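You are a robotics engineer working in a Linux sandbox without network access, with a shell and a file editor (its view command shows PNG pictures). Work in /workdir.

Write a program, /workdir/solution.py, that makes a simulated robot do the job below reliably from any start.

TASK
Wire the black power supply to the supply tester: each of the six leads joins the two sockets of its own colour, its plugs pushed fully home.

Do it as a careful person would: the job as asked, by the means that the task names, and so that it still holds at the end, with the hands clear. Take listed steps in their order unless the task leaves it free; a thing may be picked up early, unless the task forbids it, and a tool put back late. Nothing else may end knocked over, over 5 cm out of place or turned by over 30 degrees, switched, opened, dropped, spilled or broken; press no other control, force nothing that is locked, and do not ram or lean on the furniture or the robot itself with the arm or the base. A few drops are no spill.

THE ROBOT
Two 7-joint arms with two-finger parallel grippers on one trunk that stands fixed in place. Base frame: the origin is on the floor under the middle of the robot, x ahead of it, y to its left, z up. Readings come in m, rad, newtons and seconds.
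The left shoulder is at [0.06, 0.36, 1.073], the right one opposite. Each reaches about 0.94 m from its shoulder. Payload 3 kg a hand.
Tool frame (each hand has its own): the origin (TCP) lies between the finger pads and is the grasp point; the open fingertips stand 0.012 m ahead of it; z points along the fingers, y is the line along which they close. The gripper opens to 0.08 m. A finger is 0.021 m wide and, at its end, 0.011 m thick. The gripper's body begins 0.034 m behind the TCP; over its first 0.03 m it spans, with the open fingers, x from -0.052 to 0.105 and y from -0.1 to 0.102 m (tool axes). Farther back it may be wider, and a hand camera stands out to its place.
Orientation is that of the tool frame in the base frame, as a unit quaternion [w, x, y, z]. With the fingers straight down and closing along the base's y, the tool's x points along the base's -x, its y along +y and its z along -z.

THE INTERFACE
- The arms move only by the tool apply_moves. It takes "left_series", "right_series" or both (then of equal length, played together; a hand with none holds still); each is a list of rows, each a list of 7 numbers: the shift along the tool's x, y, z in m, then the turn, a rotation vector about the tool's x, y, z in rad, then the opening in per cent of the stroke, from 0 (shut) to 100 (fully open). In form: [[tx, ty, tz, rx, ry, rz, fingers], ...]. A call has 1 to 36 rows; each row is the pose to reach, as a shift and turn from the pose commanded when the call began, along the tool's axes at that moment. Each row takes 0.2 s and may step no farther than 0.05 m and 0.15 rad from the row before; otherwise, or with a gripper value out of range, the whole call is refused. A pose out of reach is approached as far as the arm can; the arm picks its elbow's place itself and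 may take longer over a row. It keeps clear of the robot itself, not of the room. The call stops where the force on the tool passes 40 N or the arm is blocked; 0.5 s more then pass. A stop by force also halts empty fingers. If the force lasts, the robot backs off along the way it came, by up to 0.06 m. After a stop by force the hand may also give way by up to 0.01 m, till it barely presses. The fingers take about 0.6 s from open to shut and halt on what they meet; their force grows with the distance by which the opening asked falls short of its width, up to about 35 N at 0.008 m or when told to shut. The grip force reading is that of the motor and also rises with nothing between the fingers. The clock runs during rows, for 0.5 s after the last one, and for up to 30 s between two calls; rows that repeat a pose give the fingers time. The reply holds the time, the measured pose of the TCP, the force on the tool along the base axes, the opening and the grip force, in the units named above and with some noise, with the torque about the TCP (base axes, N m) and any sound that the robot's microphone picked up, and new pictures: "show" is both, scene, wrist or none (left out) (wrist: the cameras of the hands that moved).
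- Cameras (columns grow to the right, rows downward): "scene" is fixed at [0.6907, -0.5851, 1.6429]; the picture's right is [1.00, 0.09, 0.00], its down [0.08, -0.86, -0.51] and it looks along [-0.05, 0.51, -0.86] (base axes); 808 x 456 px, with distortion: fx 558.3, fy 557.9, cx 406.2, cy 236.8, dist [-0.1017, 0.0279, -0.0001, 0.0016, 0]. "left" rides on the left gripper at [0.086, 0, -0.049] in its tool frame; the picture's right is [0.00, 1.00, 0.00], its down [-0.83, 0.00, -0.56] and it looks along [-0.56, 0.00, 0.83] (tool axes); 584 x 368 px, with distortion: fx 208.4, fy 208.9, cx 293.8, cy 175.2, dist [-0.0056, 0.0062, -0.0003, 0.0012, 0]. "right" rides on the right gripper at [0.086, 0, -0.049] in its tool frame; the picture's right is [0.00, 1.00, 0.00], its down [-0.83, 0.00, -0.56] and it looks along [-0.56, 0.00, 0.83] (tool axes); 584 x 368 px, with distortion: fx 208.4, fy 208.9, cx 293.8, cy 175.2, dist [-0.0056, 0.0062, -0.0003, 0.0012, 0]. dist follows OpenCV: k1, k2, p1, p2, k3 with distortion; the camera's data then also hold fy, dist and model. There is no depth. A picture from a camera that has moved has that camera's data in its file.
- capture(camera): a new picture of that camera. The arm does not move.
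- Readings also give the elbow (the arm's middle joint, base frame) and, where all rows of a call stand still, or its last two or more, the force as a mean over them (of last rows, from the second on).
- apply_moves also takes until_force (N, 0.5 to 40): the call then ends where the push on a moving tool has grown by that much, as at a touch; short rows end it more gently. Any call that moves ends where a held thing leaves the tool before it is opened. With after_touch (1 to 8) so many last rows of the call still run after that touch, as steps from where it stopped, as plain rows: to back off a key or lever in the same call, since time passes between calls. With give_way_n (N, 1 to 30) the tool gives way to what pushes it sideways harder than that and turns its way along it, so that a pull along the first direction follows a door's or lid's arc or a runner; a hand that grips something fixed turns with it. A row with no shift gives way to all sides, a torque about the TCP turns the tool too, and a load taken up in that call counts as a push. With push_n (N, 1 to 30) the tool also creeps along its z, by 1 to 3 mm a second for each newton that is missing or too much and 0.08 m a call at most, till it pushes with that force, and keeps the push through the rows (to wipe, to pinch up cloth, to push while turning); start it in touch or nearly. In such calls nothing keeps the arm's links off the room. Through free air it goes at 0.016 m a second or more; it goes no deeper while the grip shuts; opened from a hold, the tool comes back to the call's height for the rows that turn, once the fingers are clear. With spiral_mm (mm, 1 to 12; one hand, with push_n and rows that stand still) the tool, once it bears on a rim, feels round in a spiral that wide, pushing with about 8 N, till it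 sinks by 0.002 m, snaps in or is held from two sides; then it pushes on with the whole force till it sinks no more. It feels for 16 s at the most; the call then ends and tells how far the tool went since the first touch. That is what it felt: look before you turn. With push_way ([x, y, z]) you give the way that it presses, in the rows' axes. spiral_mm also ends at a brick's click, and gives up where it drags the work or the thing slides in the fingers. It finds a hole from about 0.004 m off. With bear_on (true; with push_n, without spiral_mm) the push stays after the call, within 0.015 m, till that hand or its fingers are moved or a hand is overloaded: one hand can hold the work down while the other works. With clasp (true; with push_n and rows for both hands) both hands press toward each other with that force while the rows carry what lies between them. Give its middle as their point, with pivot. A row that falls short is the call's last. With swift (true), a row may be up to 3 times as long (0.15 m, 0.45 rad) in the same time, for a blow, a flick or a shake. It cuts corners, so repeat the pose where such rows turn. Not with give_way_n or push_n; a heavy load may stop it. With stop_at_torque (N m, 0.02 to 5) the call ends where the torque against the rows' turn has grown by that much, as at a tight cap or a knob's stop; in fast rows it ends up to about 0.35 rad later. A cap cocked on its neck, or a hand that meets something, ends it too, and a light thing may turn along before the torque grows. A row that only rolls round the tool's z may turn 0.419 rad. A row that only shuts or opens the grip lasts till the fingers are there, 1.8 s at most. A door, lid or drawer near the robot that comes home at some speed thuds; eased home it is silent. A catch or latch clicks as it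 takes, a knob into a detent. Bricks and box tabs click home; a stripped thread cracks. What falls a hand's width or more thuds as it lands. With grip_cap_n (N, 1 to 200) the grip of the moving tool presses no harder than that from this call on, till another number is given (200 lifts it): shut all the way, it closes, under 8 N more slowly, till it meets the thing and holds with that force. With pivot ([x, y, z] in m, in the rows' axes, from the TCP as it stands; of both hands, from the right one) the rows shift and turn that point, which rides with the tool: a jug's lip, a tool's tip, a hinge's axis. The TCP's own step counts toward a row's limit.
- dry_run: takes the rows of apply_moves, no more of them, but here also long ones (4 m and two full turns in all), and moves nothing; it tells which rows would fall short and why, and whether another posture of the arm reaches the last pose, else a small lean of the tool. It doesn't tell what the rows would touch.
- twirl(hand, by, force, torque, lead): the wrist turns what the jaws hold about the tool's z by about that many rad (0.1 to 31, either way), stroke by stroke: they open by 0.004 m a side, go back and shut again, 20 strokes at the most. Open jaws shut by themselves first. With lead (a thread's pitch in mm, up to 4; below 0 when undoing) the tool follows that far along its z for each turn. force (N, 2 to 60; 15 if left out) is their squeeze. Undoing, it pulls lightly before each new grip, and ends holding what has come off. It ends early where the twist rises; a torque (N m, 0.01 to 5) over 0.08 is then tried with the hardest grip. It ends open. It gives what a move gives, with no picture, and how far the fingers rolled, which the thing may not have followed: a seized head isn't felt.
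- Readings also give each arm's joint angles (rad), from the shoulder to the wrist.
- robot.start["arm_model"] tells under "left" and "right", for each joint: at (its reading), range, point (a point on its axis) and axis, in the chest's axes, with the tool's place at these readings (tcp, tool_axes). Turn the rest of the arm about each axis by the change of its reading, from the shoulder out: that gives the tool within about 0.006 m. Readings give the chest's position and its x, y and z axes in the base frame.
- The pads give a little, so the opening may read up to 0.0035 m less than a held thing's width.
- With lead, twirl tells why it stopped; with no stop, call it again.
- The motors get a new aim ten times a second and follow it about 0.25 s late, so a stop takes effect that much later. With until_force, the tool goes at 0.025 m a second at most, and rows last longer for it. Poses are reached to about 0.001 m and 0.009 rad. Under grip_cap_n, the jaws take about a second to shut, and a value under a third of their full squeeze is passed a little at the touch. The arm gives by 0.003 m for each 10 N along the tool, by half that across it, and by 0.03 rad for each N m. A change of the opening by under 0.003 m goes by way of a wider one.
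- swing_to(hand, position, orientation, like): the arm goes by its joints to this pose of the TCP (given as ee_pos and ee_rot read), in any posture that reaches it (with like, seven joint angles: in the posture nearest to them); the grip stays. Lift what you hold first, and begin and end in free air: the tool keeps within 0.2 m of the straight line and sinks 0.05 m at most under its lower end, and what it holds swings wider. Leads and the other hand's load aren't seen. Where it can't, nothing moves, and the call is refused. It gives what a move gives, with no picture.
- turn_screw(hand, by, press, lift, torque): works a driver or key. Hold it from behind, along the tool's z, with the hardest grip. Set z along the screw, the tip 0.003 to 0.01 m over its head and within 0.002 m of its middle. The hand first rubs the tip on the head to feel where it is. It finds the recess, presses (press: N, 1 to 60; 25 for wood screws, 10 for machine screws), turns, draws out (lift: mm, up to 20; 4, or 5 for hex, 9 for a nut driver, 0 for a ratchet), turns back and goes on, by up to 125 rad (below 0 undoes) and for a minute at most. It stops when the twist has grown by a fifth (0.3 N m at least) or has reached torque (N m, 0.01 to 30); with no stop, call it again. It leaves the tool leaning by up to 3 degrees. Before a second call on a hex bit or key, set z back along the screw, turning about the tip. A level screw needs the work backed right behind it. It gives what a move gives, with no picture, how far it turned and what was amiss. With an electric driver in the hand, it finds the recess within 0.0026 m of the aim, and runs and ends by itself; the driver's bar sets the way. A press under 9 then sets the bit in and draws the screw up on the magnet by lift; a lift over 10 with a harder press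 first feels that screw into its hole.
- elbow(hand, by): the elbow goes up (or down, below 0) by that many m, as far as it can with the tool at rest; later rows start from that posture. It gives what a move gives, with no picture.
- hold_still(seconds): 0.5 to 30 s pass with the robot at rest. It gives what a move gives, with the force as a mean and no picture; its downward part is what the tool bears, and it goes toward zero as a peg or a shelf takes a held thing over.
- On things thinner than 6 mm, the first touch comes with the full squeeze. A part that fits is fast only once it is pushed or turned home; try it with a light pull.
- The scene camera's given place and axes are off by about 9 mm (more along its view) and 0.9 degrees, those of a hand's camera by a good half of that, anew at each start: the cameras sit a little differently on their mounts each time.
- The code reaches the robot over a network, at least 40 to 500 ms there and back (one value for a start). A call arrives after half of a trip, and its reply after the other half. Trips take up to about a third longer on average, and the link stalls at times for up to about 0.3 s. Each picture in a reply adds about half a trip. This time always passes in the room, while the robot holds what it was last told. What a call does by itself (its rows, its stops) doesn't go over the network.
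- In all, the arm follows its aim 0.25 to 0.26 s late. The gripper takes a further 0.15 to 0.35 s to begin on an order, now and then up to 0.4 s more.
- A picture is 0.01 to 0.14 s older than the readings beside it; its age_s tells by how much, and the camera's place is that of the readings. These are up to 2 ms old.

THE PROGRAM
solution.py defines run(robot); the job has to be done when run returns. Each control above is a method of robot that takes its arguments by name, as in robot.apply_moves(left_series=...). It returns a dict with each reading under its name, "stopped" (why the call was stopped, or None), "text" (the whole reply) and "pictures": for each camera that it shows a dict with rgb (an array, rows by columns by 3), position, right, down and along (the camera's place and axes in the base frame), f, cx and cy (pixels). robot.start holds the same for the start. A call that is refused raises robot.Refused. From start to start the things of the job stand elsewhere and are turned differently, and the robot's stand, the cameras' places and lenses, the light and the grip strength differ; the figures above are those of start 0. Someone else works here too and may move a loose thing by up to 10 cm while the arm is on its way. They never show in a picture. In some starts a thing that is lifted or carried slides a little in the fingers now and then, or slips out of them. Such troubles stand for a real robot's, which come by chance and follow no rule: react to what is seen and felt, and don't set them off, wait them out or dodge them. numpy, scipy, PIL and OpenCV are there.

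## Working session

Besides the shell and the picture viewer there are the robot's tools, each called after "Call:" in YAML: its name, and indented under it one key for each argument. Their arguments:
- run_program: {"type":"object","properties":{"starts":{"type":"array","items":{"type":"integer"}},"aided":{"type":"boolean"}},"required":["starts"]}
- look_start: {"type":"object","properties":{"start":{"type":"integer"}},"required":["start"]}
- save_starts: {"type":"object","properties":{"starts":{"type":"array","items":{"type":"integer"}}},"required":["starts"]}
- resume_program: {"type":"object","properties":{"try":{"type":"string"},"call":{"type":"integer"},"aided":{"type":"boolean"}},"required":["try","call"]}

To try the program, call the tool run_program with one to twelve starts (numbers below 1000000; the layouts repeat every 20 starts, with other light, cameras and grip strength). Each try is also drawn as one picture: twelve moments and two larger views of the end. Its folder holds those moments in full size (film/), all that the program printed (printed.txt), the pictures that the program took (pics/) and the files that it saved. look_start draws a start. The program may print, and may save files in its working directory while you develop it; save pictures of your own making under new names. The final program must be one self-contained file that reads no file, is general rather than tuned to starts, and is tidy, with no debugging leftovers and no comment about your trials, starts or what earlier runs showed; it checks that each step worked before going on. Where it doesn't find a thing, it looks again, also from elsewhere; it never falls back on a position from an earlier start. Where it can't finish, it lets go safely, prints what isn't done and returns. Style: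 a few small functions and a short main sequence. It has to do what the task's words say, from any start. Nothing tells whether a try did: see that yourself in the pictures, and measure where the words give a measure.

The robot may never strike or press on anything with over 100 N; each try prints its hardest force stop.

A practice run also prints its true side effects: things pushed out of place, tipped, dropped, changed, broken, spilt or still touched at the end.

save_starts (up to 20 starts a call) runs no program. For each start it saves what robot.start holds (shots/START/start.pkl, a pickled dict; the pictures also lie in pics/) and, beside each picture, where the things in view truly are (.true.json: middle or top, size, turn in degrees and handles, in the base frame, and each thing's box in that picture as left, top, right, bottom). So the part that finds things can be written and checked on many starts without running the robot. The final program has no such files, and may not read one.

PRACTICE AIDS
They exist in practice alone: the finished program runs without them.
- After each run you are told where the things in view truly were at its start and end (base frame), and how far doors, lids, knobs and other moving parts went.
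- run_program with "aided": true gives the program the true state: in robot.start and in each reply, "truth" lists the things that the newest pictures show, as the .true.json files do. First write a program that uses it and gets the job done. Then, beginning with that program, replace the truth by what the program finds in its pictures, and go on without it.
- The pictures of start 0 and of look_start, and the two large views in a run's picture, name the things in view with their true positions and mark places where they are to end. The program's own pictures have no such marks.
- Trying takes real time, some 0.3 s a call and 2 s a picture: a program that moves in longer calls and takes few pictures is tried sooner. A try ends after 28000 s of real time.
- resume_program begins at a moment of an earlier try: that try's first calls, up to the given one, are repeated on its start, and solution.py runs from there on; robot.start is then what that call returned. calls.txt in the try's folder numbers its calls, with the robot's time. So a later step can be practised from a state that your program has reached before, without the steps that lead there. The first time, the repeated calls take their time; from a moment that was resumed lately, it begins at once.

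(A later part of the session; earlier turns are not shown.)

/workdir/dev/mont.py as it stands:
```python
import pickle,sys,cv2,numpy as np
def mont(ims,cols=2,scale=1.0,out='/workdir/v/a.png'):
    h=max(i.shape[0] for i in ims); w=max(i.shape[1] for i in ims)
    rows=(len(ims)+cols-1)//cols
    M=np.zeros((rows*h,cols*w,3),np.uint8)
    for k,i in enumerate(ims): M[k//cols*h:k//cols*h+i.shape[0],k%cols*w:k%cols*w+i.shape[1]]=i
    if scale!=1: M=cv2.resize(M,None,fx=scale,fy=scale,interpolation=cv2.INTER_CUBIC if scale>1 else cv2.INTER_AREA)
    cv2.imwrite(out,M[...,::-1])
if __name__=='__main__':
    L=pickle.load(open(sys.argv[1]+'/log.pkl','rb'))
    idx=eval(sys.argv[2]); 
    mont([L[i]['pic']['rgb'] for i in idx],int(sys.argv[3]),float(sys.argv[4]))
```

```bash
cd /workdir; cat src/f_bench.py src/g_crew.py
```

```text
# ---------------------------------------------------------------- the bench

def box_mask(view, boxes):
    corners = grid((-0.5, 0.5), (-0.5, 0.5), (0, 1))
    shapes = [view.project(carry(foot, corners * size)) for foot, size in boxes]
    return grown(paint(np.zeros(view.labels.shape, np.uint8), shapes), 2)


class Bench:
    """What is known of the devices, the scrap tray and the plugs that are home."""

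    SKIN = np.concatenate([grid(*(np.linspace(*ends, count) for ends, count in zip(box, counts)))
                           for box, counts in zip(HAND, ((5, 21, 2), (4, 4, 2), (3, 4, 2)))])

    def __init__(self, tester):
        self.panels, self.filled, self.tray = dict(tester=tester), set(), []

    @property
    def frame(self):
        return self.panels["tester"]

    @property
    def height(self):
        return self.frame[2, 3]

    def local(self, matrix):
        return between(self.frame, matrix)

    def socket(self, device, colour):
        return self.panels[device] @ socket_on(device, colour)

    def missing(self, colour):
        return [device for device in DEVICES if (device, colour) not in self.filled]

    def seated(self, colour):
        return [self.socket(device, colour) for device in DEVICES if (device, colour) in self.filled]

    def cases(self):
        """The devices and the tray, each as the pose of its foot and its size."""
        sizes = [DEVICES[name]["size"] for name in self.panels]
        return [(panel @ shift(size[0] / 2), size) for panel, size in zip(self.panels.values(), sizes)] + self.tray

    def clearance(self, tool, opening):
        """How far the hand is from the cases, the seated plugs, the wall and the unseen back of the bench."""
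        points, boxes = carry(tool, np.concatenate([self.SKIN] + finger_parts(opening))), self.cases()
        for device, colour in self.filled:
            y, z = DEVICES[device]["sockets"][colour]
            boxes.append((self.panels[device] @ shift(-BODY / 2, y), (BODY, WIDTH[colour], z + THICK / 2)))
        x, y, _ = seen_from(self.frame, points).T
        gaps = [(np.abs(seen_from(foot, points)) - np.multiply(size, (0.5, 0.5, 1))).max(1).min() for foot, size in boxes]
        return min(*gaps, (np.where(y < -0.26, 0.04, WALL) - x).min())

    def track(self, view, device):
        """Follow a device that may have been pushed; tells whether the picture shows its panel."""
        panel, count = fit_panel(view, device, self.panels[device], self.filled)
        if count < 30:
            guess, score = search_panel(view, device, self.height)
            if score > 0.45:
                panel, count = max((panel, count), fit_panel(view, device, guess, self.filled), key=lambda match: match[1])
        note("track", device, count, vector_of(between(self.panels[device], panel))[[0, 1, 5]])
        if count >= 16:
            self.panels[device] = panel
        return count >= 16

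    def find_tray(self, view):
        """The tray is the one red thing that is far broader than a plug."""
        radius = 0.022 * view.scale(self.frame[:3, 3])
        broad = grown(~grown(~grown(view.mask("red"), 3), radius + 3), radius) & view.over_mat(0.05)
        spots = carry(self.frame, grid(np.arange(-0.3, 0.1, 0.004), np.arange(-0.5, 0.5, 0.004), (0,)))
        hits = [sample(broad.astype(np.uint8), view.project(spots + (0, 0, z))) > 0 for z in (0.005, TRAY_HEIGHT)]
        if np.all(hits, 0).sum() > 100:
            middle, size, turn = cv2.minAreaRect(np.float32(spots[np.all(hits, 0), :2]))
            if not self.tray or np.prod(size) > 0.8 * np.prod(self.tray[0][1][:2]):
                self.tray = [(level((*middle, self.height), np.radians(turn)), (*np.add(size, 0.008), TRAY_HEIGHT))]

    def evidence(self, view):
        """A picture's labels, HIDDEN wherever they tell nothing of the leads."""
        faces = [(panel, np.multiply(DEVICES[name]["size"], (0, 0.98, 0.8))) for name, panel in self.panels.items()]
        vague = (view.labels == BARE) & (grown(view.labels >= 0, 1) | box_mask(view, self.cases()))
        vague |= view.mask("white") & ~view.over_mat(0) & ~box_mask(view, faces)
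        vague |= view.mask("red") & grown(box_mask(view, self.tray), 4)
        return np.where(vague, HIDDEN, view.labels).astype(np.int16)

    def loose_plugs(self, view, colour):
        """The plugs of a colour that a picture shows lying on the bench."""
        ignore = box_mask(view, self.cases()) | ~view.over_mat(0.0 if colour == "white" else 0.03)
        for socket in self.seated(colour):
            ignore |= grown(silhouette(view, colour, socket, slice(0, 3)), 2)
        found, plugs = find_plugs(view, colour, self.height, ignore, len(self.missing(colour))), []
        for k, (score, plug) in enumerate(found):
            twin = silhouette(view, colour, found[1 - k][1]) if len(found) > 1 else False
            plug, share = fit_plug(view, colour, plug, (0.003, 0.003, 0.0005, 0.03, 0.05, 0.1), twin)
            note("plug", colour, score, share, vector_of(self.local(plug)), truth_error(colour, plug))
            if score + share > 1.05:
                plugs.append(level((*plug[:2, 3], self.height + THICK / 2), heading_of(plug)))
        return plugs

    def check_seated(self, views):
        """Strike off every plug whose place before its socket most pictures show to be bare."""
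        for device, colour in sorted(self.filled):
            top = grid(np.linspace(0.003 - BODY, -0.008, 5), np.linspace(-0.3, 0.3, 5) * WIDTH[colour], (THICK / 2,))
            top = carry(self.socket(device, colour), top)
            labels = np.array([sample(view.labels, view.project(top), HIDDEN) for view in views])
            if (labels == BARE).sum() > max(len(top), (labels == COLOURS.index(colour)).sum()):
                print(f"The {colour} plug has come out of the {device}.")
                note("GONE", device, colour)
                self.filled.remove((device, colour))


# ---------------------------------------------------------------- the leads in space

End = collections.namedtuple("End", "colour device plug trail")  # plug is None unless it is seen lying flat


def pressed(tool, points, box):
    """How far a box of the hand, coming straight down to the tool's pose, would push each point down."""
    depths = (np.transpose(box)[:, None] - seen_from(tool, points)) / (1e-9 - tool[2, :3])
    enter, leave = depths.min(0).max(1), depths.max(0).min(1)
    return np.where(leave > enter, leave, 0.0)


class Scene:
    """The leads as coloured points, carved out of several pictures, and the extent of the mat."""

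    CELL, SHAPE, CORNER = 0.002, (250, 420), (-0.36, -0.42)

    def __init__(self, bench, views):
        self.bench, self.views, self.corner = bench, views, bench.frame @ shift(*self.CORNER)
        mat = (self.layer([np.int16(view.mat) for view in views], 0) > 0).sum(0) >= 3
        mat = grown(paint(np.zeros(self.SHAPE, np.uint8), [np.argwhere(~grown(~mat, 4))[:, ::-1]]), 4)
        self.inland = cv2.distanceTransform(np.uint8(mat), cv2.DIST_L2, 3) * self.CELL
        self.left_edge = np.flatnonzero(mat.any(0)).max() + 8
        images = [bench.evidence(view) for view in views]
        self.floor = self.layer(images, THICK / 2)[..., :self.left_edge]
        self.hull, colours = self.carve(images)
        best = self.likeliest(self.hull, colours, images)
        self.points, self.colours = self.hull[best], colours[best]

    def carve(self, images):
        """All points outside the devices that enough pictures show in one colour, and those colours."""
        found = []
        for z in np.arange(0, 0.12, self.CELL):
            votes = self.layer(images, z)[..., :self.left_edge]
            cells = np.argwhere((votes >= 0).sum(0) >= 3)
            votes = votes[:, cells[:, 0], cells[:, 1]]
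            counts = (votes == np.arange(len(COLOURS))[:, None, None]).sum(1)
            keep = counts.max(0) >= 3 + (votes == BARE).sum(0)
            found.append(np.c_[cells * self.CELL, np.full(len(cells), z), counts.argmax(0)][keep])
        found = np.concatenate(found)
        points = carry(self.corner, found[:, :3])
        solid = np.any([(np.abs(seen_from(foot, points)) < np.multiply(size, (0.5, 0.5, 1)) + (0.008, 0.006, 0)).all(1)
                        for foot, size in self.bench.cases()[:len(DEVICES)]], 0)
        return points[~solid], found[~solid, 3].astype(int)

    def likeliest(self, points, colours, images):
        """Which points are, in two pictures at least, the best explanation of their pixel."""
        spots, score = [view.project(points) for view in self.views], 0
        for view, image, pixels in zip(self.views, images, spots):
            unknown = 0.5 * (~grown(image == BARE, 1) | (view.labels == HIDDEN))
            cores = np.float32([np.where(image == k, 1.0, unknown) for k in range(len(COLOURS))])
            cores = ndimage.gaussian_filter(cores, (0, 1.2, 1.2))
            score += ndimage.map_coordinates(cores, (colours, *pixels.T[::-1]), order=1, cval=0.5) / len(images)
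        score -= 5 * np.abs(points[:, 2] - self.bench.height - 0.008)
        wins = 0
        for image, pixels in zip(images, spots):
            at = tuple(np.clip(np.rint(pixels).astype(int), 0, np.array(image.shape[::-1]) - 1).T[::-1])
            own, best = image[at] == colours, np.zeros(image.shape, np.float32)
            np.maximum.at(best, at, score * own)
            wins += own & (score > cv2.dilate(best, np.ones((2, 2)))[at] - 0.01)
        return wins >= 2

    def layer(self, images, z):
        return np.array([view.rectified(image, self.corner @ shift(z=z), self.CELL, self.SHAPE)
                         for view, image in zip(self.views, images)])

    def cells(self, points):
        """The rows and columns of the cells under points."""
        cells = np.rint(seen_from(self.corner, points)[..., :2] / self.CELL).astype(int)
        return tuple(np.clip(cells[..., k], 0, self.SHAPE[k] - 1) for k in (0, 1))

    def relief(self, points):
        """A map of how high the given points stand over the bench; below 0 where there are none."""
        heights = np.full(self.SHAPE, -1, np.float32)
        np.maximum.at(heights, self.cells(points), points[:, 2] - self.bench.height)
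        return cv2.dilate(heights, np.ones((3, 3)))

    def own(self, colour):
        return self.colours == COLOURS.index(colour)

    def whereabouts(self, colour):
        """Roughly how far left of the tester's middle a lead lies, even if only one picture shows it."""
        rows, columns = np.nonzero((self.floor == COLOURS.index(colour)).any(0))
        columns = columns[rows * self.CELL + self.CORNER[0] < -0.02]
        return np.median(columns) * self.CELL + self.CORNER[1] if len(columns) > 50 else 0.0

    def plugs(self, colour):
        """The plugs of a colour that lie flat on the bench."""
        points, plugs = self.points[self.own(colour)], []
        body = grid(np.linspace(0.002 - BODY, -0.002, 6), np.linspace(-0.4, 0.4, 5) * WIDTH[colour], (-0.004, 0, 0.004))
        for view in sorted(self.views, key=lambda view: distance(view.camera, pose(points.mean(0)))):
            for plug in self.bench.loose_plugs(view, colour):
                solid = (cKDTree(self.hull).query(carry(plug, body))[0] < 0.002).mean()
                note("  solid", solid)
                if solid > 0.75 and all(distance(plug, other) > 0.012 for other in plugs) and len(self.trace(colour, plug)) > 9:
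                    plugs.append(plug)
            if len(plugs) >= len(self.bench.missing(colour)):
                break
        return plugs[:len(self.bench.missing(colour))]

    def trace(self, colour, start):
        """Points STEP apart along a lead, from the nose of a plug for as far as it can be followed."""
        points = self.points[self.own(colour)]
        trail = list(carry(start, grid(NOSE - np.arange(0, PLUG, STEP), (0,), (0,))))
        tree, spot, way = cKDTree(points), trail[-1], -start[:3, 0]
        bends = grid(*[np.linspace(-0.8, 0.8, 9)] * 3)
        while len(trail) * STEP < LEAD:
            ways = way + bends - np.outer(bends @ way, way)
            ways /= np.linalg.norm(ways, axis=1, keepdims=True)
            gaps = tree.query(spot + np.arange(0.006, 0.03, 0.005)[:, None, None] * ways, distance_upper_bound=0.01)[0]
            evidence = np.exp(-(gaps / 0.003) ** 2).mean(0) - 0.5 * (1 - ways @ way)
            if evidence.max() < 0.15:
                break
            way = ways[np.argmax(evidence)]
            spot = spot + STEP * way
            offsets = points[tree.query_ball_point(spot, 0.006)] - spot
            if len(offsets):
                spot = spot + (offsets - np.outer(offsets @ way, way)).mean(0)
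            trail.append(spot)
        return np.array(trail)

    def ends(self, colour):
        """The loose ends of a lead, each with the device that is on its side."""
        bench, points = self.bench, self.points[self.own(colour)]
        if len(points) < 100:
            raise Setback(f"the {colour} lead is nowhere to be seen")
        plugs, missing = self.plugs(colour), bench.missing(colour)
        ends = [(plug, self.trace(colour, plug)) for plug in plugs]
        if len(plugs) < len(missing):
            starts = plugs + bench.seated(colour)
            trails = [self.trace(colour, start) for start in starts]
            trails = [np.pad(trail, ((0, int(LEAD / STEP) + 1 - len(trail)), (0, 0)), "edge") for trail in trails]
            if not starts:
                bend = points[np.argsort(seen_from(self.corner, points)[:, 0])[:60]].mean(0)
                starts = [level(bend, heading_of(self.corner) + turn) @ shift(PLUG - NOSE) for turn in (-1.9, 1.9)]
                trails = [self.trace(colour, start)[int(PLUG / STEP):] for start in starts]
            ends += [(None, trail[::-1]) for trail in trails]
        ends.sort(key=lambda end: -seen_from(bench.frame, end[1][:12].mean(0))[1])
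        return [End(colour, device, *end) for device, end in zip(missing, ends)]

    def covered(self, end):
        """For each point of a loose end, whether another lead passes over it."""
        above = self.relief(self.points[~self.own(end.colour)])[self.cells(end.trail)]
        return above > end.trail[:, 2] - self.bench.height + 0.005

    def hindrance(self, tool, opening, wanted):
        """How many points, beside the wanted ones, the fingers would land on or trap, or the palm would crush."""
        points = self.points[(np.abs(self.points[:, :2] - tool[:2, 3]).max(1) < 0.12) & ~wanted]
        side = opening / 2 + 0.0105
        caught = pressed(tool, points, ((-0.0115, 0.0115), (-side, side), (-0.034, FINGER_TIP + 0.007))) > 0
        points = points[points[:, 2] > self.bench.height + 0.008]
        x, _, z = seen_from(self.bench.frame, points).T
        give = np.clip(z - 0.016, 0.002, np.clip(-0.4 * x - 0.016, 0.004, 0.025))
        return caught.sum() + (np.max([pressed(tool, points, box) for box in HAND], 0) > give).sum()

    def admits(self, tool, opening, wanted):
        return self.hindrance(tool, opening, wanted) < 7


# ---------------------------------------------------------------- two arms at one bench

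class Crew:
    """Both arms; one works over the bench while the other waits by its shoulder."""

    LOOKOUTS = ((0.45, 0.0, 0.0), (0.45, -0.3, 1.2), (0.45, -0.3, -1.2), (0.35, -0.1, 2.4))
    SIGHTS = ((-0.16, 0.05, 0.13, -22, 45), (-0.16, -0.05, 0.13, 22, 45), (-0.15, 0.0, 0.10, 0, 55),
              (-0.21, 0.05, 0.16, 0, 40), (-0.17, 0.0, 0.22, 0, 25))

    def __init__(self, robot):
        self.arms = [Arm(robot, side) for side in ("left", "right")]
        self.active = None
        pictures = robot.start["pictures"]
        views = [View(pictures[arm.side], arm.mount, arm.pose) for arm in self.arms[::-1]]
        self.bench = Bench(self.find_tester(views + [View(pictures["scene"])]))

    def find_tester(self, views):
        """A first idea of where the tester stands, from the given pictures or else from further ones."""
        arm = self.arms[1]
        more = (arm.look(level((x, y, 1.2), turn) @ pose(turn=(0, np.pi, 0))) for x, y, turn in self.LOOKOUTS)
        for view in itertools.chain(views, more):
            panel, score = search_panel(view, "tester", BENCH_HEIGHT)
            if score > 0.7:
                return panel
        raise Setback("the tester is nowhere to be seen")

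    def aloft(self, tool):
        """The tool drawn up and away from the wall, where the arm can swing."""
        back = min(0.0, -0.12 - self.bench.local(tool)[0, 3])
        return pose(back * self.bench.frame[:3, 0]) @ raised(tool, self.bench.height + 0.22)

    def route(self, start, goal):
        if distance(start, goal) < 0.001:
            return [goal]
        return [raised(tool, self.bench.height + SAFE) for tool in (start, goal)] + [goal]

    def plan(self, poses, arms=None):
        """The arm that best follows a chain of poses, and the posture it must swing to first, if any."""
        options = []
        for arm in sorted(arms or self.arms, key=lambda arm: arm is not self.active):
            entry = self.aloft(poses[0])
            starts, room = (part[0] for part in arm.chain.postures(entry[None]))
            joints, least = arm.chain.follow(starts, [entry, poses[0]])
            ways = list(zip(starts, joints, np.minimum(room, least), [0.1 * (arm is self.active)] * len(starts)))
            if arm is self.active:
                joints, least = arm.chain.follow(arm.reading("joint angles")[None], [arm.aim] + self.route(arm.aim, poses[0]))
                ways.append((None, joints[0], least[0], 0.2))
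            ways = [way for way in ways if way[2] > 0.02]
            ahead = arm.chain.follow(np.array([way[1] for way in ways]), poses)[1] if ways else []
            options += [(min(room, least, 0.3) + bonus, arm, start)
                        for (start, _, room, bonus), least in zip(ways, ahead) if least > 0.02]
            if options and max(option[0] for option in options) > 0.3:
                break
        return max(options, key=lambda option: option[0])[1:] if options else None

    def reachable(self, tools):
        """For each pose, whether some arm reaches it with room to spare."""
        if not tools:
            return []
        return np.max([arm.chain.postures(np.array(tools))[1].max(1) for arm in self.arms], 0) > 0.08

    def withdraw(self):
        """Lift the working hand clear of the leads."""
        if self.active:
            self.active.move(raised(self.active.aim, self.bench.height + SAFE))
            self.active.opening = 0.08

    def park(self, arm):
        postures = np.array([[turn, -0.8, 0, 2.35, 0, 1.55, -0.8] for turn in np.arange(-0.6, 1.3, 0.1)])
        tips, tools = arm.chain.forward(postures)[:2]
        k = np.argmax(carry(np.linalg.inv(self.bench.frame), tips)[:, 0] < -0.04)
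        arm.move(raised(arm.aim, self.bench.height + SAFE), self.aloft(arm.aim))
        arm.swing(pose(tips[k], Rotation.from_matrix(tools[k]).as_rotvec()), postures[k])

    def travel(self, arm, start, goal):
        """Take an arm to a goal, by way of a swing to the start posture if there is one."""
        if arm is not self.active:
            self.park(self.arms[arm is self.arms[0]])
            self.active = arm
        if start is not None:
            arm.move(raised(arm.aim, self.bench.height + SAFE), self.aloft(arm.aim))
            arm.swing(self.aloft(goal), start)
        arm.go(*self.route(arm.aim, goal))
        note("travel", arm.side, start is not None, distance(arm.pose, goal), arm.reading("joint angles").round(1))
        if distance(arm.pose, goal) > 0.01:
            raise Setback(f"the {arm.side} arm fell short of its goal")

    def approach(self, poses):
        """Bring a suitable arm, its camera measured, to the first pose of a chain; None if none can follow it."""
        plan = self.plan(poses)
        if plan and not plan[0].calibrated:
            self.calibrate(plan[0])
            plan = self.plan(poses)
        if plan:
            self.travel(*plan, poses[0])
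            return plan[0]

    def calibrate(self, arm):
        """Look at the panels from several sides to learn how the hand's camera sits."""
        bench, views = self.bench, []
        middle = np.clip(bench.local(pose(arm.chain.points[0]))[1, 3] - 0.45, 0.07, 0.17)
        for x, y, z, turn, tilt in self.SIGHTS:
            goal = bench.frame @ level((x, middle + y, z), np.radians(turn)) @ lean(tilt)
            plan = self.plan([goal], [arm])
            if plan:
                self.travel(*plan, goal)
                views.append(arm.look())
        if len(views) < 2:
            raise Setback(f"the {arm.side} arm cannot get a look at the panels")
        for device in DEVICES:
            panel, score = max((search_panel(view, device, bench.height) for view in views), key=lambda match: match[1])
            if score > 0.7 or device not in bench.panels and score > 0.4:
                bench.panels[device] = panel
        if len(bench.panels) < len(DEVICES):
            raise Setback("the supply is nowhere to be seen")
        panels, error = fit_mount(views, bench.panels, bench.filled, not any(a.calibrated for a in self.arms))
        note("mount", arm.side, len(views), arm.mount, error, [vector_of(p)[[0, 1, 2, 5]].round(4) for p in panels.values()])
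        if error > 0.6:
            arm.mount[:] = 0
            raise Setback(f"the {arm.side} camera's pictures of the panels do not agree")
        bench.panels, arm.calibrated = panels, True
```

```bash
cd /workdir; cat src/h_grasp.py dev/hook.py dev/mk dev/s dev/n; cat dev/lib.py
```

```text
# ---------------------------------------------------------------- grasps

def grip_on(tilt):
    """The tool in the frame of the plug that it holds."""
    return shift(-0.0165, 0, 0.008) @ lean(tilt)


def sighting_pose(bench, socket):
    """Where the camera sees both a socket and the plug in the hand."""
    return raised(socket @ shift(-0.12) @ lean(32), bench.height + CARRY)


def carry_route(bench, end, plug, tilt):
    """The poses that the tool goes through from above a plug to its socket."""
    tool, socket = plug @ grip_on(tilt), bench.socket(end.device, end.colour)
    above = raised(tool, bench.height + CARRY)
    return [above, tool, above, sighting_pose(bench, socket), socket @ grip_on(tilt)]


def plug_grips(scene, end):
    """The tilts, each with its widest useful opening, at which the hand can take a plug where it lies."""
    if end.plug is None or scene.covered(end)[:9].any():
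        return []
    width, grips = WIDTH[end.colour], []
    x, y, _ = seen_from(end.plug, scene.points).T
    wanted = scene.own(end.colour) & (np.abs(y) < width / 2 + 0.005) & (-0.07 < x) & (x < NOSE + 0.005)
    for tilt in (30, 35, 40):
        tool = end.plug @ grip_on(tilt)
        openings = [opening for opening in width + np.array([0.014, 0.01, 0.006])
                    if scene.bench.clearance(tool, opening) > 0.002 and scene.admits(tool, opening, wanted)]
        note("  grips", end.device, tilt, scene.bench.clearance(tool, width + 0.006), [int(scene.hindrance(tool, width + o, wanted)) for o in (0.014, 0.01, 0.006)])
        grips += [(tilt, opening) for opening in openings[:1]]
    return grips


def pinch_on(bench, spot, tilt):
    """The tool with a spot of cable between its fingertips, as deep as the bench allows."""
    tool = spot @ lean(tilt) @ shift(0.0002 * tilt, 0, -0.004)
    return shift(z=max(0.0, -0.0015 - tip_height(bench, tool))) @ tool


def tip_height(bench, tool):
    return carry(tool, (-FINGER_HALF, 0, FINGER_TIP))[2] - bench.height


def cable_holds(scene, end, k):
    """Ways to pinch a cable at its k-th point, as (cost, tool, opening), the most natural first."""
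    bench, way = scene.bench, end.trail[k - 2] - end.trail[k + 2]
    wanted = scene.own(end.colour) & (cKDTree(end.trail[k - 3:k + 5]).query(scene.points, distance_upper_bound=0.007)[0] < 1)
    if np.linalg.norm(way[:2]) < 2.5 * STEP or wanted.sum() < 10:
        return
    for turn, tilt, flip in itertools.product((0, -25, 25), (12, 24, 0), (0, 180)):
        tool = pinch_on(bench, level(end.trail[k], np.arctan2(way[1], way[0]) + np.radians(flip + turn)), tilt)
        askew = abs(heading_of(bench.local(tool)))
        if askew < 2.0 and bench.clearance(tool, 0.024) > 0.003 and scene.admits(tool, 0.014, wanted):
            opening = next(size for size in (0.024, 0.018, 0.014) if scene.admits(tool, size, wanted))
            yield 0.0006 * abs(turn) + 0.01 * askew + 0.024 - opening, tool, opening


def chord(trail, k):
    """A level pose on a cable's k-th point that heads for its plug."""
    way = trail[1] - trail[k]
    return level(trail[k], np.arctan2(way[1], way[0]))


def tethers(bench, end, k):
    """Where a lead is held fast, and how far from there its k-th point can safely go."""
    return [(carry(socket, (-0.06, 0, 0)), LEAD - k * STEP - 0.085) for socket in bench.seated(end.colour)]


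def strain(trail, k, hands, ways):
    """How much it goes against a cable's nature to end up with its k-th point at hands, the plug along ways."""
    if k <= SHORT:
        tail = trail[min(k + 14, len(trail) - 1)]
        slack = np.linalg.norm(hands - tail, axis=1)
        return np.maximum(0, np.linalg.norm(trail[k] - tail) - slack) + 0.06 * (1 - ((hands - tail) * ways).sum(1) / slack)
    drag = (trail[k] - hands)[:, :2] @ (1, 1j)
    before = np.angle(chord(trail, k)[:2, 0] @ (1, 1j) / drag)
    after = 2 * np.arctan(np.tan(before / 2) * np.exp(-np.abs(drag) / (0.6 * k * STEP)))
    error = np.abs(np.angle(ways[:, :2] @ (1, 1j) / drag * np.exp(-1j * after)))
    return k * STEP * error + np.abs(drag) * np.maximum(0, np.abs(before) - 1.7)


def resting_places(scene, end, k, tried):
    """Free places on the mat to take a plug to by its cable's k-th point, as (cost, pose), the best first."""
    bench, half = scene.bench, WIDTH[end.colour] / 2
    moving = scene.own(end.colour) & (cKDTree(end.trail[:2 * k + 4]).query(scene.points)[0] < half + 0.005)
    room = cv2.distanceTransform(np.uint8(scene.relief(scene.points[~moving]) < 0), cv2.DIST_L2, 3) * scene.CELL - half
    x, y, turn = grid(np.arange(-0.24, -0.06, 0.012), np.arange(-0.3, 0.34, 0.012), np.radians(np.arange(-100, 101, 10))).T
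    spots = carry(bench.frame, np.c_[x, y, 0 * x + THICK / 2])
    ways = np.c_[np.cos(turn), np.sin(turn), 0 * x] @ bench.frame[:3, :3].T
    hands, away = spots + (NOSE - k * STEP) * ways, np.linalg.norm(spots - end.trail[1], axis=1)
    margin = np.minimum(*(room[scene.cells(spots - back * ways)] for back in (0.005, 0.028))) - 0.08 * (k - 7) * STEP
    cost = 6 * np.maximum(0, 0.026 - margin) + 1.5 * np.maximum(0, 0.045 - margin) + 0.4 * away + 0.025 * turn ** 2
    cost += strain(end.trail, k, hands, ways)
    for other in tried:
        cost += 0.05 * (np.linalg.norm(spots - other[:3, 3], axis=1) < 0.03)
    usable = (away > 0.02) & (scene.inland[scene.cells(spots)] > half + 0.03) & (scene.inland[scene.cells(hands)] > 0.015)
    for anchor, tether in tethers(bench, end, k):
        usable &= np.linalg.norm(hands - anchor, axis=1) < tether - 0.01
    order = np.flatnonzero(usable)[np.argsort(cost[usable])][:300]
    places = ((cost[n], level(spots[n], heading_of(bench.frame) + turn[n])) for n in order)
    return (option for option in places if bench.clearance(option[1] @ grip_on(30), 2 * half + 0.014) > 0.012)


def haul_route(scene, end, k, tool, place):
    """Poses that take a plug to a place by its cable: lifted if held short, else dragged along the mat."""
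    bench, spot, own = scene.bench, chord(end.trail, k), scene.own(end.colour)
    last = place @ shift(NOSE - k * STEP) @ between(spot, tool)
    last = shift(z=0.003 - tip_height(bench, last)) @ last
    drawn, lifts = shift(z=0.005) @ tool, (0.02, 0.04)
    if k <= SHORT:
        caught = np.flatnonzero((scene.covered(end) | (seen_from(bench.frame, end.trail)[:, 0] > -0.015))[:k])
        drawn = pose(-STEP * (caught.max(initial=-2) + 2) * spot[:3, 0]) @ drawn
        fence = cv2.dilate(scene.relief(scene.points[~own]), np.ones((9, 9)))
        fence = fence[scene.cells(np.linspace(carry(drawn, between(tool, pose(end.trail[2]))[:3, 3]), place[:3, 3], 40))].max()
        lifts = [lift for lift in (0.02, 0.04, 0.06, 0.09) if lift > fence + 0.01]
    for lift in lifts:
        route = [drawn] + [shift(z=max(0.0, lift - tip_height(bench, point))) @ point for point in (drawn, last)]
        slack = all(np.linalg.norm(point[:3, 3] - anchor) < tether for anchor, tether in tethers(bench, end, k) for point in route)
        sweep = path(route[1], route[2], 0.02, 0.3) + [shift(z=0.01) @ last]
        if slack and all(bench.clearance(point, 0.016) > 0.004 and scene.admits(point, 0.006, own) for point in sweep):
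            return route + [last]


def haul_options(scene, end, both, tried):
    """Holds on a cable, each with a place for its plug, the most promising first; both: the twin is to come too."""
    options, cover = [], np.cumsum(scene.covered(end))
    for k in (k for k in (*range(7, SHORT + 1), *range(SHORT + 2, 38, 2)) if k + 2 < len(end.trail)):
        holds = sorted(itertools.islice(cable_holds(scene, end, k), 4), key=lambda hold: hold[0])
        toll = 0.002 * k + 0.04 * (k > SHORT) + 0.003 * cover[k] * (k <= SHORT) + 0.15 * both * (abs(k * STEP - LEAD / 2) > 0.045)
        toll += 0.08 * sum(np.linalg.norm(end.trail[k] - other[:3, 3]) < 0.012 for other in tried)
        places = list(itertools.islice(resting_places(scene, end, k, tried), 0, 60, 4)) if holds else []
        options += [(toll + hold[0] + cost, k, *hold[1:], place) for hold in holds for cost, place in places]
    return sorted(options, key=lambda option: option[0])



# ================================================================ DEV HOOKS
import pickle as _pickle, time as _time, traceback as _tb
LOG = []
LIMIT_T, LIMIT_S = 1900, 5
NOW = {}
_View_init = View.__init__
def _init(self, picture, mount=np.zeros(6), tool=None, width=0.08):
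    _View_init(self, picture, mount, tool, width)
    self.index = len(LOG)
    LOG.append(dict(pic=picture, mount=mount, tool=tool, width=width, truth=NOW.get('truth'), tag='>'.join(f.name for f in _tb.extract_stack()[-5:-1]), time=NOW.get('time'), call=NOW.get('n')))
View.__init__ = _init
np.set_printoptions(suppress=True, linewidth=200)
NOTES = []
print = lambda *a: None
def note(*a):
    NOTES.append(' '.join(map(str, ['[%s %.0f v%d]' % (NOW.get('n'), NOW.get('time', 0), len(LOG) - 1), *[np.round(x, 4) if isinstance(x, (np.ndarray, float, np.floating)) else x for x in a]])))
def truth_error(colour, plug):
    T = [t for t in NOW.get('truth') or [] if t['name'] == colour + ' plug']
    if not T: return ''
    t = min(T, key=lambda t: np.linalg.norm(t['centre'] - plug[:3, 3]))
    e = vector_of(between(level(t['centre'], np.radians(t['yaw'] + 90)) @ shift(0.0125), plug))
    return 'err %s %.0f tilt %s' % ((e[:3] * 1000).round(1), np.degrees(e[5]), t['tilt'])
class Spy:
    def __init__(self, robot):
        self.r, self.start, self.Refused = robot, robot.start, robot.Refused
        NOW.update(n=0, time=robot.start['time'], truth=robot.start.get('truth'))
    def __getattr__(self, name):
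        def call(**kw):
            r = getattr(self.r, name)(**kw)
            NOW['n'] += 1
            if NOW['time'] > LIMIT_T or sum('SETBACK' in l for l in NOTES) > LIMIT_S: raise RuntimeError('dev limit')
            NOW['time'] = r.get('time', NOW['time'])
            if r.get('truth'): NOW['truth'] = r['truth']
            if name != 'dry_run' and (r.get('stopped') or r.get('heard')):
                note('  ', name, r.get('heard'), str(r.get('stopped'))[:110], [l[:80] for l in r['text'].split('\n') if 'first touch' in l])
            return r
        return call
SCENES = []
_Scene_init = Scene.__init__
def _sinit(self, bench, views):
    _Scene_init(self, bench, views)
    SCENES.append(dict(views=[v.index for v in views], panels=dict(bench.panels), filled=set(bench.filled), tray=list(bench.tray)))
    note('SCENE', len(SCENES) - 1, len(self.points))
Scene.__init__ = _sinit
_run = run
def run(robot):
    t = _time.process_time()
    try:
        _run(Spy(robot))
    except Exception:
        note('CRASH', _tb.format_exc()[-600:] if 'dev limit' not in _tb.format_exc() else 'limit')
    finally:
        note('cpu', _time.process_time() - t)
        for e in LOG:
            e['pic'] = dict(e['pic'], rgb=cv2.imencode('.png', e['pic']['rgb'])[1])
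        _pickle.dump(LOG, open('log.pkl', 'wb'))
        _pickle.dump(SCENES, open('scenes.pkl', 'wb'))
        open('notes.txt', 'w').write('\n'.join(NOTES) + '\n')
#!/bin/bash
cd /workdir; cat src/[a-z]_*.py "$@" dev/hook.py > solution.py
#!/bin/bash
grep "SCENE\|HAUL\|PICK\|pushed\|SETBACK\|GONE\|pop\|thud\|cpu\|DONE\|CRASH\|hauled False" /workdir/runs/$1/notes.txt | awk '/SCENE/{s=$5; next}{$1="";$2=""; print "s" s, $0}' | sed -E 's/  */ /g; s/([0-9]\.[0-9]{3})[0-9]/\1/g; s/0\./\./g; s/(pushed [A-Za-z]* \[ ?[^ ]* [^ ]* [^ ]*) .*/\1/; s/the (left|right) arm was stopped: stopped in/stop/' | cut -c1-${2:-125} | awk '/pushed True/{printf " OK%s", substr($0,index($0,"True")+4); next}{printf "\n%s",$0}'; echo
#!/bin/bash
# dev/n run from to
grep -v "\] track\|\] travel\|apply_moves snap\|\] ready\|\] plug \|  solid\|\] sight\|\] pinch\|  places\|\] SURVEY\|  width" /workdir/runs/$1/notes.txt | sed 's/  */ /g' | cut -c1-${4:-150} | sed -n "${2:-1},${3:-200}p"
import os,glob,sys,pickle,json,time
sys.path.insert(0,'/workdir/dev')
from mont import mont
exec(compile(''.join(open(f).read() for f in sorted(glob.glob('/workdir/src/[a-z]_*.py'))),'sol','exec'))
PAL=np.array([dict(white=[255,255,255],blue=[40,90,255],green=[0,200,0],red=[255,0,0],yellow=[255,220,0],purple=[170,50,220])[c] for c in COLOURS]+[[90,40,40],[30,30,30]],np.uint8)
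def note(*a): print(*a)
def truth_error(*a): return ''
def labimg(v): return PAL[v.labels]
def start(i): return pickle.load(open(f'/workdir/shots/{i}/start.pkl','rb'))
def rpose(r,h):
    return pose(r[h+'_ee_pos'],Rotation.from_quat(np.roll(r[h+'_ee_rot'],-1)).as_rotvec())
def loadlog(run):
    L=pickle.load(open(f'/workdir/runs/{run}/log.pkl','rb'))
    for e in L: e['pic']=dict(e['pic'],rgb=cv2.imdecode(e['pic']['rgb'],1))
    return L
def view_of(e,mount=None): return View(e['pic'],e['mount'] if mount is None else mount,e['tool'],e['width'])
def truth_plugs(truth,colour):
    return [level(t['centre'],np.radians(t['yaw']+90))@shift(0.0125) for t in truth if t['name']==colour+' plug']
def draw_plug(img,v,colour,plug,k=1,col=(0,255,255)):
    for part in plug_parts(colour):
        h=cv2.convexHull(np.round((v.project(carry(plug,part))*k+(k-1)/2)*16).astype(np.int32))
        cv2.polylines(img,[h],True,col,1,cv2.LINE_AA,4)
class FakeRobot:
    def __init__(s,i): s.start=start(i%20)
def fake_crew(i,tester,supply,filled=()):
    c=Crew(FakeRobot(i)); c.bench.panels=dict(tester=level(tester[:3],tester[3]),supply=level(supply[:3],supply[3])); c.bench.filled=set(filled); return c
np.set_printoptions(suppress=True,linewidth=200,precision=3)
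def draw_scene(scene,trails=(),plugs=(),tools=(),k=1000):
    F=scene.bench.frame; pts=seen_from(F,scene.points); col=scene.colours.astype(int)
    im=np.zeros((int(.48*k)+int(.13*k),int(.82*k),3),np.uint8)+40
    px=lambda p:(int((0.41-p[1])*k),int((0.13-p[0])*k))
    o=np.argsort(pts[:,2])
    for p,c in zip(pts[o],col[o]):
        s=0.45+0.55*min(1,p[2]/0.05)
        cv2.circle(im,px(p),1,(PAL[c]*s).tolist(),-1)
        cv2.circle(im,(px(p)[0],int((.6-p[2])*k)),1,PAL[c].tolist(),-1)
    for foot,size in scene.bench.cases():
        c=seen_from(F,carry(foot,np.array([(-.5,-.5,0),(.5,-.5,0),(.5,.5,0),(-.5,.5,0)])*size))
        cv2.polylines(im,[np.array([px(p) for p in c])],True,(150,150,150),1)
    for t in trails:
        for p in seen_from(F,t): cv2.circle(im,px(p),1,(0,255,255),-1)
        cv2.circle(im,px(seen_from(F,t)[0]),4,(0,255,255),1)
    for colour,plug in plugs:
        for part in plug_parts(colour)[:3]:
            cv2.polylines(im,[cv2.convexHull(np.array([px(p) for p in seen_from(F,carry(plug,part))],np.int32))],True,(255,128,0),1)
    for tool,op in tools:
        for part in finger_parts(op)[::2]:
            cv2.polylines(im,[cv2.convexHull(np.array([px(p) for p in seen_from(F,carry(tool,part))],np.int32))],True,(255,0,255),1)
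    return im
def load_scene(run,k,L=None):
    L=L or loadlog(run); S=pickle.load(open(f'/workdir/runs/{run}/scenes.pkl','rb'))[k]
    P=S['panels']; crew=fake_crew(int(run.split('start')[1]),vector_of(P['tester'])[[0,1,2,5]],vector_of(P['supply'])[[0,1,2,5]],S['filled'])
    crew.bench.tray=S['tray']
    return crew,Scene(crew.bench,[view_of(L[i]) for i in S['views']])
```

```bash
cd /workdir; for r in 0 2 5 9; do echo == $r; grep -B3 "came down" runs/010_start$r/notes.txt | grep -v "^--" | grep "pinch\|apply_moves" | cut -c1-220; done; echo; grep -h "pinch" runs/010_start9/notes.txt | cut -c1-150 | head -30
```

```text
== 0
[40 112 v13]    apply_moves None stopped in row 8 (right hand): the force on the tool changed by as much as was asked; the commanded pose now l []
[40 112 v13] pinch 0.059 [ 0.0035  0.0009 -0.0032] 0.7601 [0.4 1.  0.4]
[104 270 v31]    apply_moves None stopped in row 8 (left hand): the force on the tool changed by as much as was asked; the commanded pose now li []
[104 270 v31] pinch 0.024 [ 0.0012  0.0014 -0.0065] 0.7591 [-0.3 -1.2  1.1]
== 2
[388 809 v93]    apply_moves None stopped in row 6 (right hand): the force on the tool changed by as much as was asked; the commanded pose now l []
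[388 809 v93] pinch 0.03 [ 0.0068 -0.0001 -0.0112] 0.7701 [ 0.7 -1.   0.7]
[410 851 v99]    apply_moves None stopped in row 4 (right hand): the force on the tool changed by as much as was asked; the commanded pose now l []
[410 851 v99] pinch 0.018 [ 0.0003  0.0007 -0.0184] 0.7705 [-0.2  0.2  2.2]
[434 901 v105]    apply_moves None stopped in row 5 (right hand): the force on the tool changed by as much as was asked; the commanded pose now l []
[434 901 v105] pinch 0.014 [ 0.0005  0.0007 -0.0151] 0.768 [ 1.1 -0.2  3.4]
[484 997 v117]    apply_moves None stopped in row 6 (right hand): the force on the tool changed by as much as was asked; the commanded pose now l []
[484 997 v117] pinch 0.026 [ 0.0068  0.0006 -0.011 ] 0.77 [-0.9  0.2 -0.1]
[636 1291 v154]    apply_moves None stopped in row 8 (right hand): the force on the tool changed by as much as was asked; the commanded pose now l []
[636 1291 v154] pinch 0.024 [-0.0009 -0.0007 -0.0061] 0.7598 [ 0.9 -1.4  3.8]
    width = pinch(arm, tool, opening)
  File "solution.py", line 1167, in pinch
== 5
[133 293 v37]    apply_moves None stopped in row 5 (left hand): the force on the tool changed by as much as was asked; the commanded pose now li []
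[133 293 v37] pinch 0.024 [ 0.0035  0.0009 -0.0173] 0.7706 [ 0.8 -0.6  3.2]
[152 330 v43]    apply_moves None stopped in row 7 (left hand): the force on the tool changed by as much as was asked; the commanded pose now li []
[152 330 v43] pinch 0.014 [ 0.0051  0.0004 -0.0075] 0.7632 [1.1 1.6 3.2]
[402 890 v100]    apply_moves None stopped in row 8 (left hand): the force on the tool changed by as much as was asked; the commanded pose now li []
[402 890 v100] pinch 0.014 [ 0.0018 -0.0014 -0.0062] 0.7572 [0.1 0.7 1.8]
[420 927 v106]    apply_moves None stopped in row 8 (left hand): the force on the tool changed by as much as was asked; the commanded pose now li []
[420 927 v106] pinch 0.014 [-0.001   0.0003 -0.0054] 0.758 [-0.2  0.9  1. ]
[440 966 v112]    apply_moves None stopped in row 8 (left hand): the force on the tool changed by as much as was asked; the commanded pose now li []
[440 966 v112] pinch 0.014 [ 0.0005  0.0009 -0.0052] 0.7581 [0.3 0.6 1.7]
    width = pinch(arm, tool, opening)
  File "solution.py", line 1167, in pinch
== 9
[529 1091 v123]    apply_moves None stopped in row 8 (right hand): the force on the tool changed by as much as was asked; the commanded pose now l []
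[529 1091 v123] pinch 0.024 [ 0.0003  0.0006 -0.0036] 0.7549 [ 0.8 -0.3  2.7]
[836 1756 v194]    apply_moves None stopped in row 8 (right hand): the force on the tool changed by as much as was asked; the commanded pose now l []
[836 1756 v194] pinch 0.018 [ 0.0025  0.0006 -0.0064] 0.7614 [ 0.6 -0.3  2.2]

[33 62 v13] pinch 0.059 [ 0.      0.0013 -0.0015] 0.7576 [-0.1  0.  -0.3]
[63 126 v20] pinch 0.059 [-0.0005  0.0005 -0.0008] 0.7567 [-0.1  0.2  0.4]
[99 201 v27] pinch 0.024 [ 0.0003 -0.0008 -0.0011] 0.7694 [0.3 0.  0.3]
[123 245 v33] pinch 0.024 [ 0.0001  0.0006 -0.0004] 0.7612 [ 0.1 -0.2 -0.9]
[165 333 v44] pinch 0.024 [0.0003 0.0006 0.0011] 0.7675 [0.7 0.6 0.3]
[193 382 v50] pinch 0.024 [-0.0002  0.0005 -0.0005] 0.7543 [-0.4 -0.3  1. ]
[221 436 v56] pinch 0.059 [ 0.0008  0.0001 -0.0007] 0.7573 [0.7 0.4 0. ]
[261 518 v63] pinch 0.024 [0.0004 0.0007 0.0004] 0.7607 [0.4 0.  0.2]
[289 569 v69] pinch 0.059 [0.0007 0.0014 0.0003] 0.7564 [-0.1 -0.8  0.4]
[330 662 v77] pinch 0.03 [ 0.0002 -0.0004 -0.0005] 0.7568 [ 0.  -0.6  0.8]
[360 722 v84] pinch 0.024 [-0.0008 -0.0005 -0.0007] 0.7537 [-0.9  0.   1.5]
[384 767 v90] pinch 0.024 [-0.0001  0.0005 -0.0005] 0.754 [-1.  -0.3  0.8]
[408 816 v96] pinch 0.03 [-0.0011  0.0004 -0.0004] 0.7561 [ 0.2 -0.9  0.1]
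[441 891 v103] pinch 0.03 [ 0.0003 -0.0002  0.0004] 0.7561 [ 0.  -0.1 -0.3]
[475 976 v110] pinch 0.03 [ 0.0002 -0.     -0.0026] 0.7587 [-0.4 -0.9  4.6]
[505 1040 v117] pinch 0.024 [ 0.0003 -0.0001 -0.0011] 0.7543 [1.8 0.1 2.7]
[529 1091 v123] pinch 0.024 [ 0.0003  0.0006 -0.0036] 0.7549 [ 0.8 -0.3  2.7]
[549 1129 v129] pinch 0.024 [-0.0002  0.     -0.0008] 0.754 [-1.5 -0.4  2.1]
[577 1187 v135] pinch 0.024 [ 0.0008 -0.0005 -0.0004] 0.7538 [-0.5  0.2  2.9]
[605 1244 v141] pinch 0.034 [ 0.0007 -0.0003  0.0009] 0.7558 [-0.4 -0.7 -0.3]
[635 1316 v148] pinch 0.034 [ 0.0003  0.0014 -0.0001] 0.7565 [0.4 0.3 0.8]
[665 1384 v155] pinch 0.024 [ 0.0008  0.0011 -0.0005] 0.7553 [ 0.7 -0.8  1.1]
[689 1434 v161] pinch 0.037 [ 0.0001 -0.0006  0.0002] 0.7562 [ 0.9  0.2 -0.3]
[723 1511 v168] pinch 0.024 [ 0.0011 -0.0008 -0.0006] 0.754 [0.4 2.1 5.1]
[751 1564 v174] pinch 0.037 [ 0.001  -0.0011 -0.0002] 0.757 [ 0.  -0.3  0. ]
[783 1638 v181] pinch 0.024 [-0.0001 -0.0002 -0.0009] 0.7553 [-0.4 -0.4  0.4]
[807 1692 v187] pinch 0.037 [ 0.0004 -0.0008 -0.0001] 0.7566 [ 0.8 -0.1 -0.2]
[836 1756 v194] pinch 0.018 [ 0.0025  0.0006 -0.0064] 0.7614 [ 0.6 -0.3  2.2]
[860 1802 v200] pinch 0.024 [ 0.0018 -0.0014 -0.0026] 0.7561 [-0.1 -0.4  0.9]
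[888 1850 v206] pinch 0.037 [0.0005 0.0006 0.0008] 0.7559 [ 0.   0.3 -0.2]
```

```bash
cd /workdir; cat dev/show.py; grep -n "v93\]\|v99\]\|v117\]" runs/010_start2/notes.txt | cut -c1-200; sed -n '380,392p' runs/010_start2/calls.txt | cut -c1-250; ls runs/010_start2 runs/010_start2/film
```

```text
from lib import *
L=loadlog(sys.argv[1]); idx=eval(sys.argv[2]); ims=[]
for i in idx:
    im=L[i]['pic']['rgb'].copy(); cv2.putText(im,'v%d c%s'%(i,L[i]['call']),(5,20),0,0.6,(0,255,255),2); ims.append(im)
    if len(sys.argv)>5: ims.append(labimg(view_of(L[i])))
mont(ims,int(sys.argv[3]),float(sys.argv[4]))
264:[382 799 v93] plug blue 0.9252 0.7895 [-0.0998  0.0448  0.0068 -0.0078 -0.0705 -0.1687] err [-0.   2.2  1.4] 0 tilt 90
265:[382 799 v93] plug blue 0.8583 0.8152 [-0.0964  0.0811  0.007   0.069  -0.0836 -0.155 ] err [1.4 2.1 1.6] -1 tilt 90
266:[388 809 v93]    apply_moves None stopped in row 6 (right hand): the force on the tool changed by as much as was asked; the commanded pose now l []
267:[388 809 v93] pinch 0.03 [ 0.0068 -0.0001 -0.0112] 0.7701 [ 0.7 -1.   0.7]
268:[388 809 v93] SETBACK the fingers came down on something
269:[390 813 v93] travel right False 0.0014 [ 0.9  0.2 -0.4  2.3  1.1  0.2  1.9]
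288:[410 851 v99]    apply_moves None stopped in row 4 (right hand): the force on the tool changed by as much as was asked; the commanded pose now l []
289:[410 851 v99] pinch 0.018 [ 0.0003  0.0007 -0.0184] 0.7705 [-0.2  0.2  2.2]
290:[410 851 v99] SETBACK the fingers came down on something
291:[414 863 v99] travel right True 0.0012 [ 0.6  0.3 -0.3  2.2  1.   0.4  1.8]
353:[478 986 v117] plug blue 0.8795 0.9231 [-0.1149  0.0803  0.007   0.0575 -0.0954 -0.5529] err [0.6 2.4 0.6] -1 tilt 89
354:[478 986 v117] plug blue 0.8656 0.8667 [-0.1298  0.0556  0.0068 -0.0435 -0.0512 -0.4643] err [-0.4  2.   1.4] 1 tilt 90
355:[484 997 v117]    apply_moves None stopped in row 6 (right hand): the force on the tool changed by as much as was asked; the commanded pose now l []
356:[484 997 v117] pinch 0.026 [ 0.0068  0.0006 -0.011 ] 0.77 [-0.9  0.2 -0.1]
357:[484 997 v117] SETBACK the fingers came down on something
358:[488 1009 v117] travel right True 0.0011 [ 0.9  0.2 -0.4  2.3  1.   0.2  1.9]
380 792.7 s apply_moves
381 797.9 s apply_moves
382 798.7 s apply_moves
383 801.3 s apply_moves
384 804.8 s apply_moves
385 805.8 s apply_moves
386 806.7 s apply_moves
387 807.7 s apply_moves
388 809.4 s apply_moves
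389 810.8 s apply_moves
390 813.3 s apply_moves
391 814.1 s apply_moves
392 814.9 s apply_moves
runs/010_start2:
calls.txt
film
film.png
log.pkl
notes.txt
pics
printed.txt
scenes.pkl
solution.py

runs/010_start2/film:
00_0s.png
01_43s.png
02_94s.png
03_140s.png
04_198s.png
05_280s.png
06_444s.png
07_625s.png
08_824s.png
09_963s.png
10_1124s.png
11_1293s.png
```

```bash
cd /workdir/dev; python3 show.py 010_start2 "[93,99,105,117]" 2 1.4; ls -la v/a.png
```

```text
ls: cannot access 'v/a.png': No such file or directory
```

```bash
cd /workdir/dev; cat mont.py; ls -la /workdir/v/a.png
```

```text
import pickle,sys,cv2,numpy as np
def mont(ims,cols=2,scale=1.0,out='/workdir/v/a.png'):
    h=max(i.shape[0] for i in ims); w=max(i.shape[1] for i in ims)
    rows=(len(ims)+cols-1)//cols
    M=np.zeros((rows*h,cols*w,3),np.uint8)
    for k,i in enumerate(ims): M[k//cols*h:k//cols*h+i.shape[0],k%cols*w:k%cols*w+i.shape[1]]=i
    if scale!=1: M=cv2.resize(M,None,fx=scale,fy=scale,interpolation=cv2.INTER_CUBIC if scale>1 else cv2.INTER_AREA)
    cv2.imwrite(out,M[...,::-1])
if __name__=='__main__':
    L=pickle.load(open(sys.argv[1]+'/log.pkl','rb'))
    idx=eval(sys.argv[2]); 
    mont([L[i]['pic']['rgb'] for i in idx],int(sys.argv[3]),float(sys.argv[4]))
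-rw-r--r-- 1 agent agent 2121983 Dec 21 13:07 /workdir/v/a.png
```

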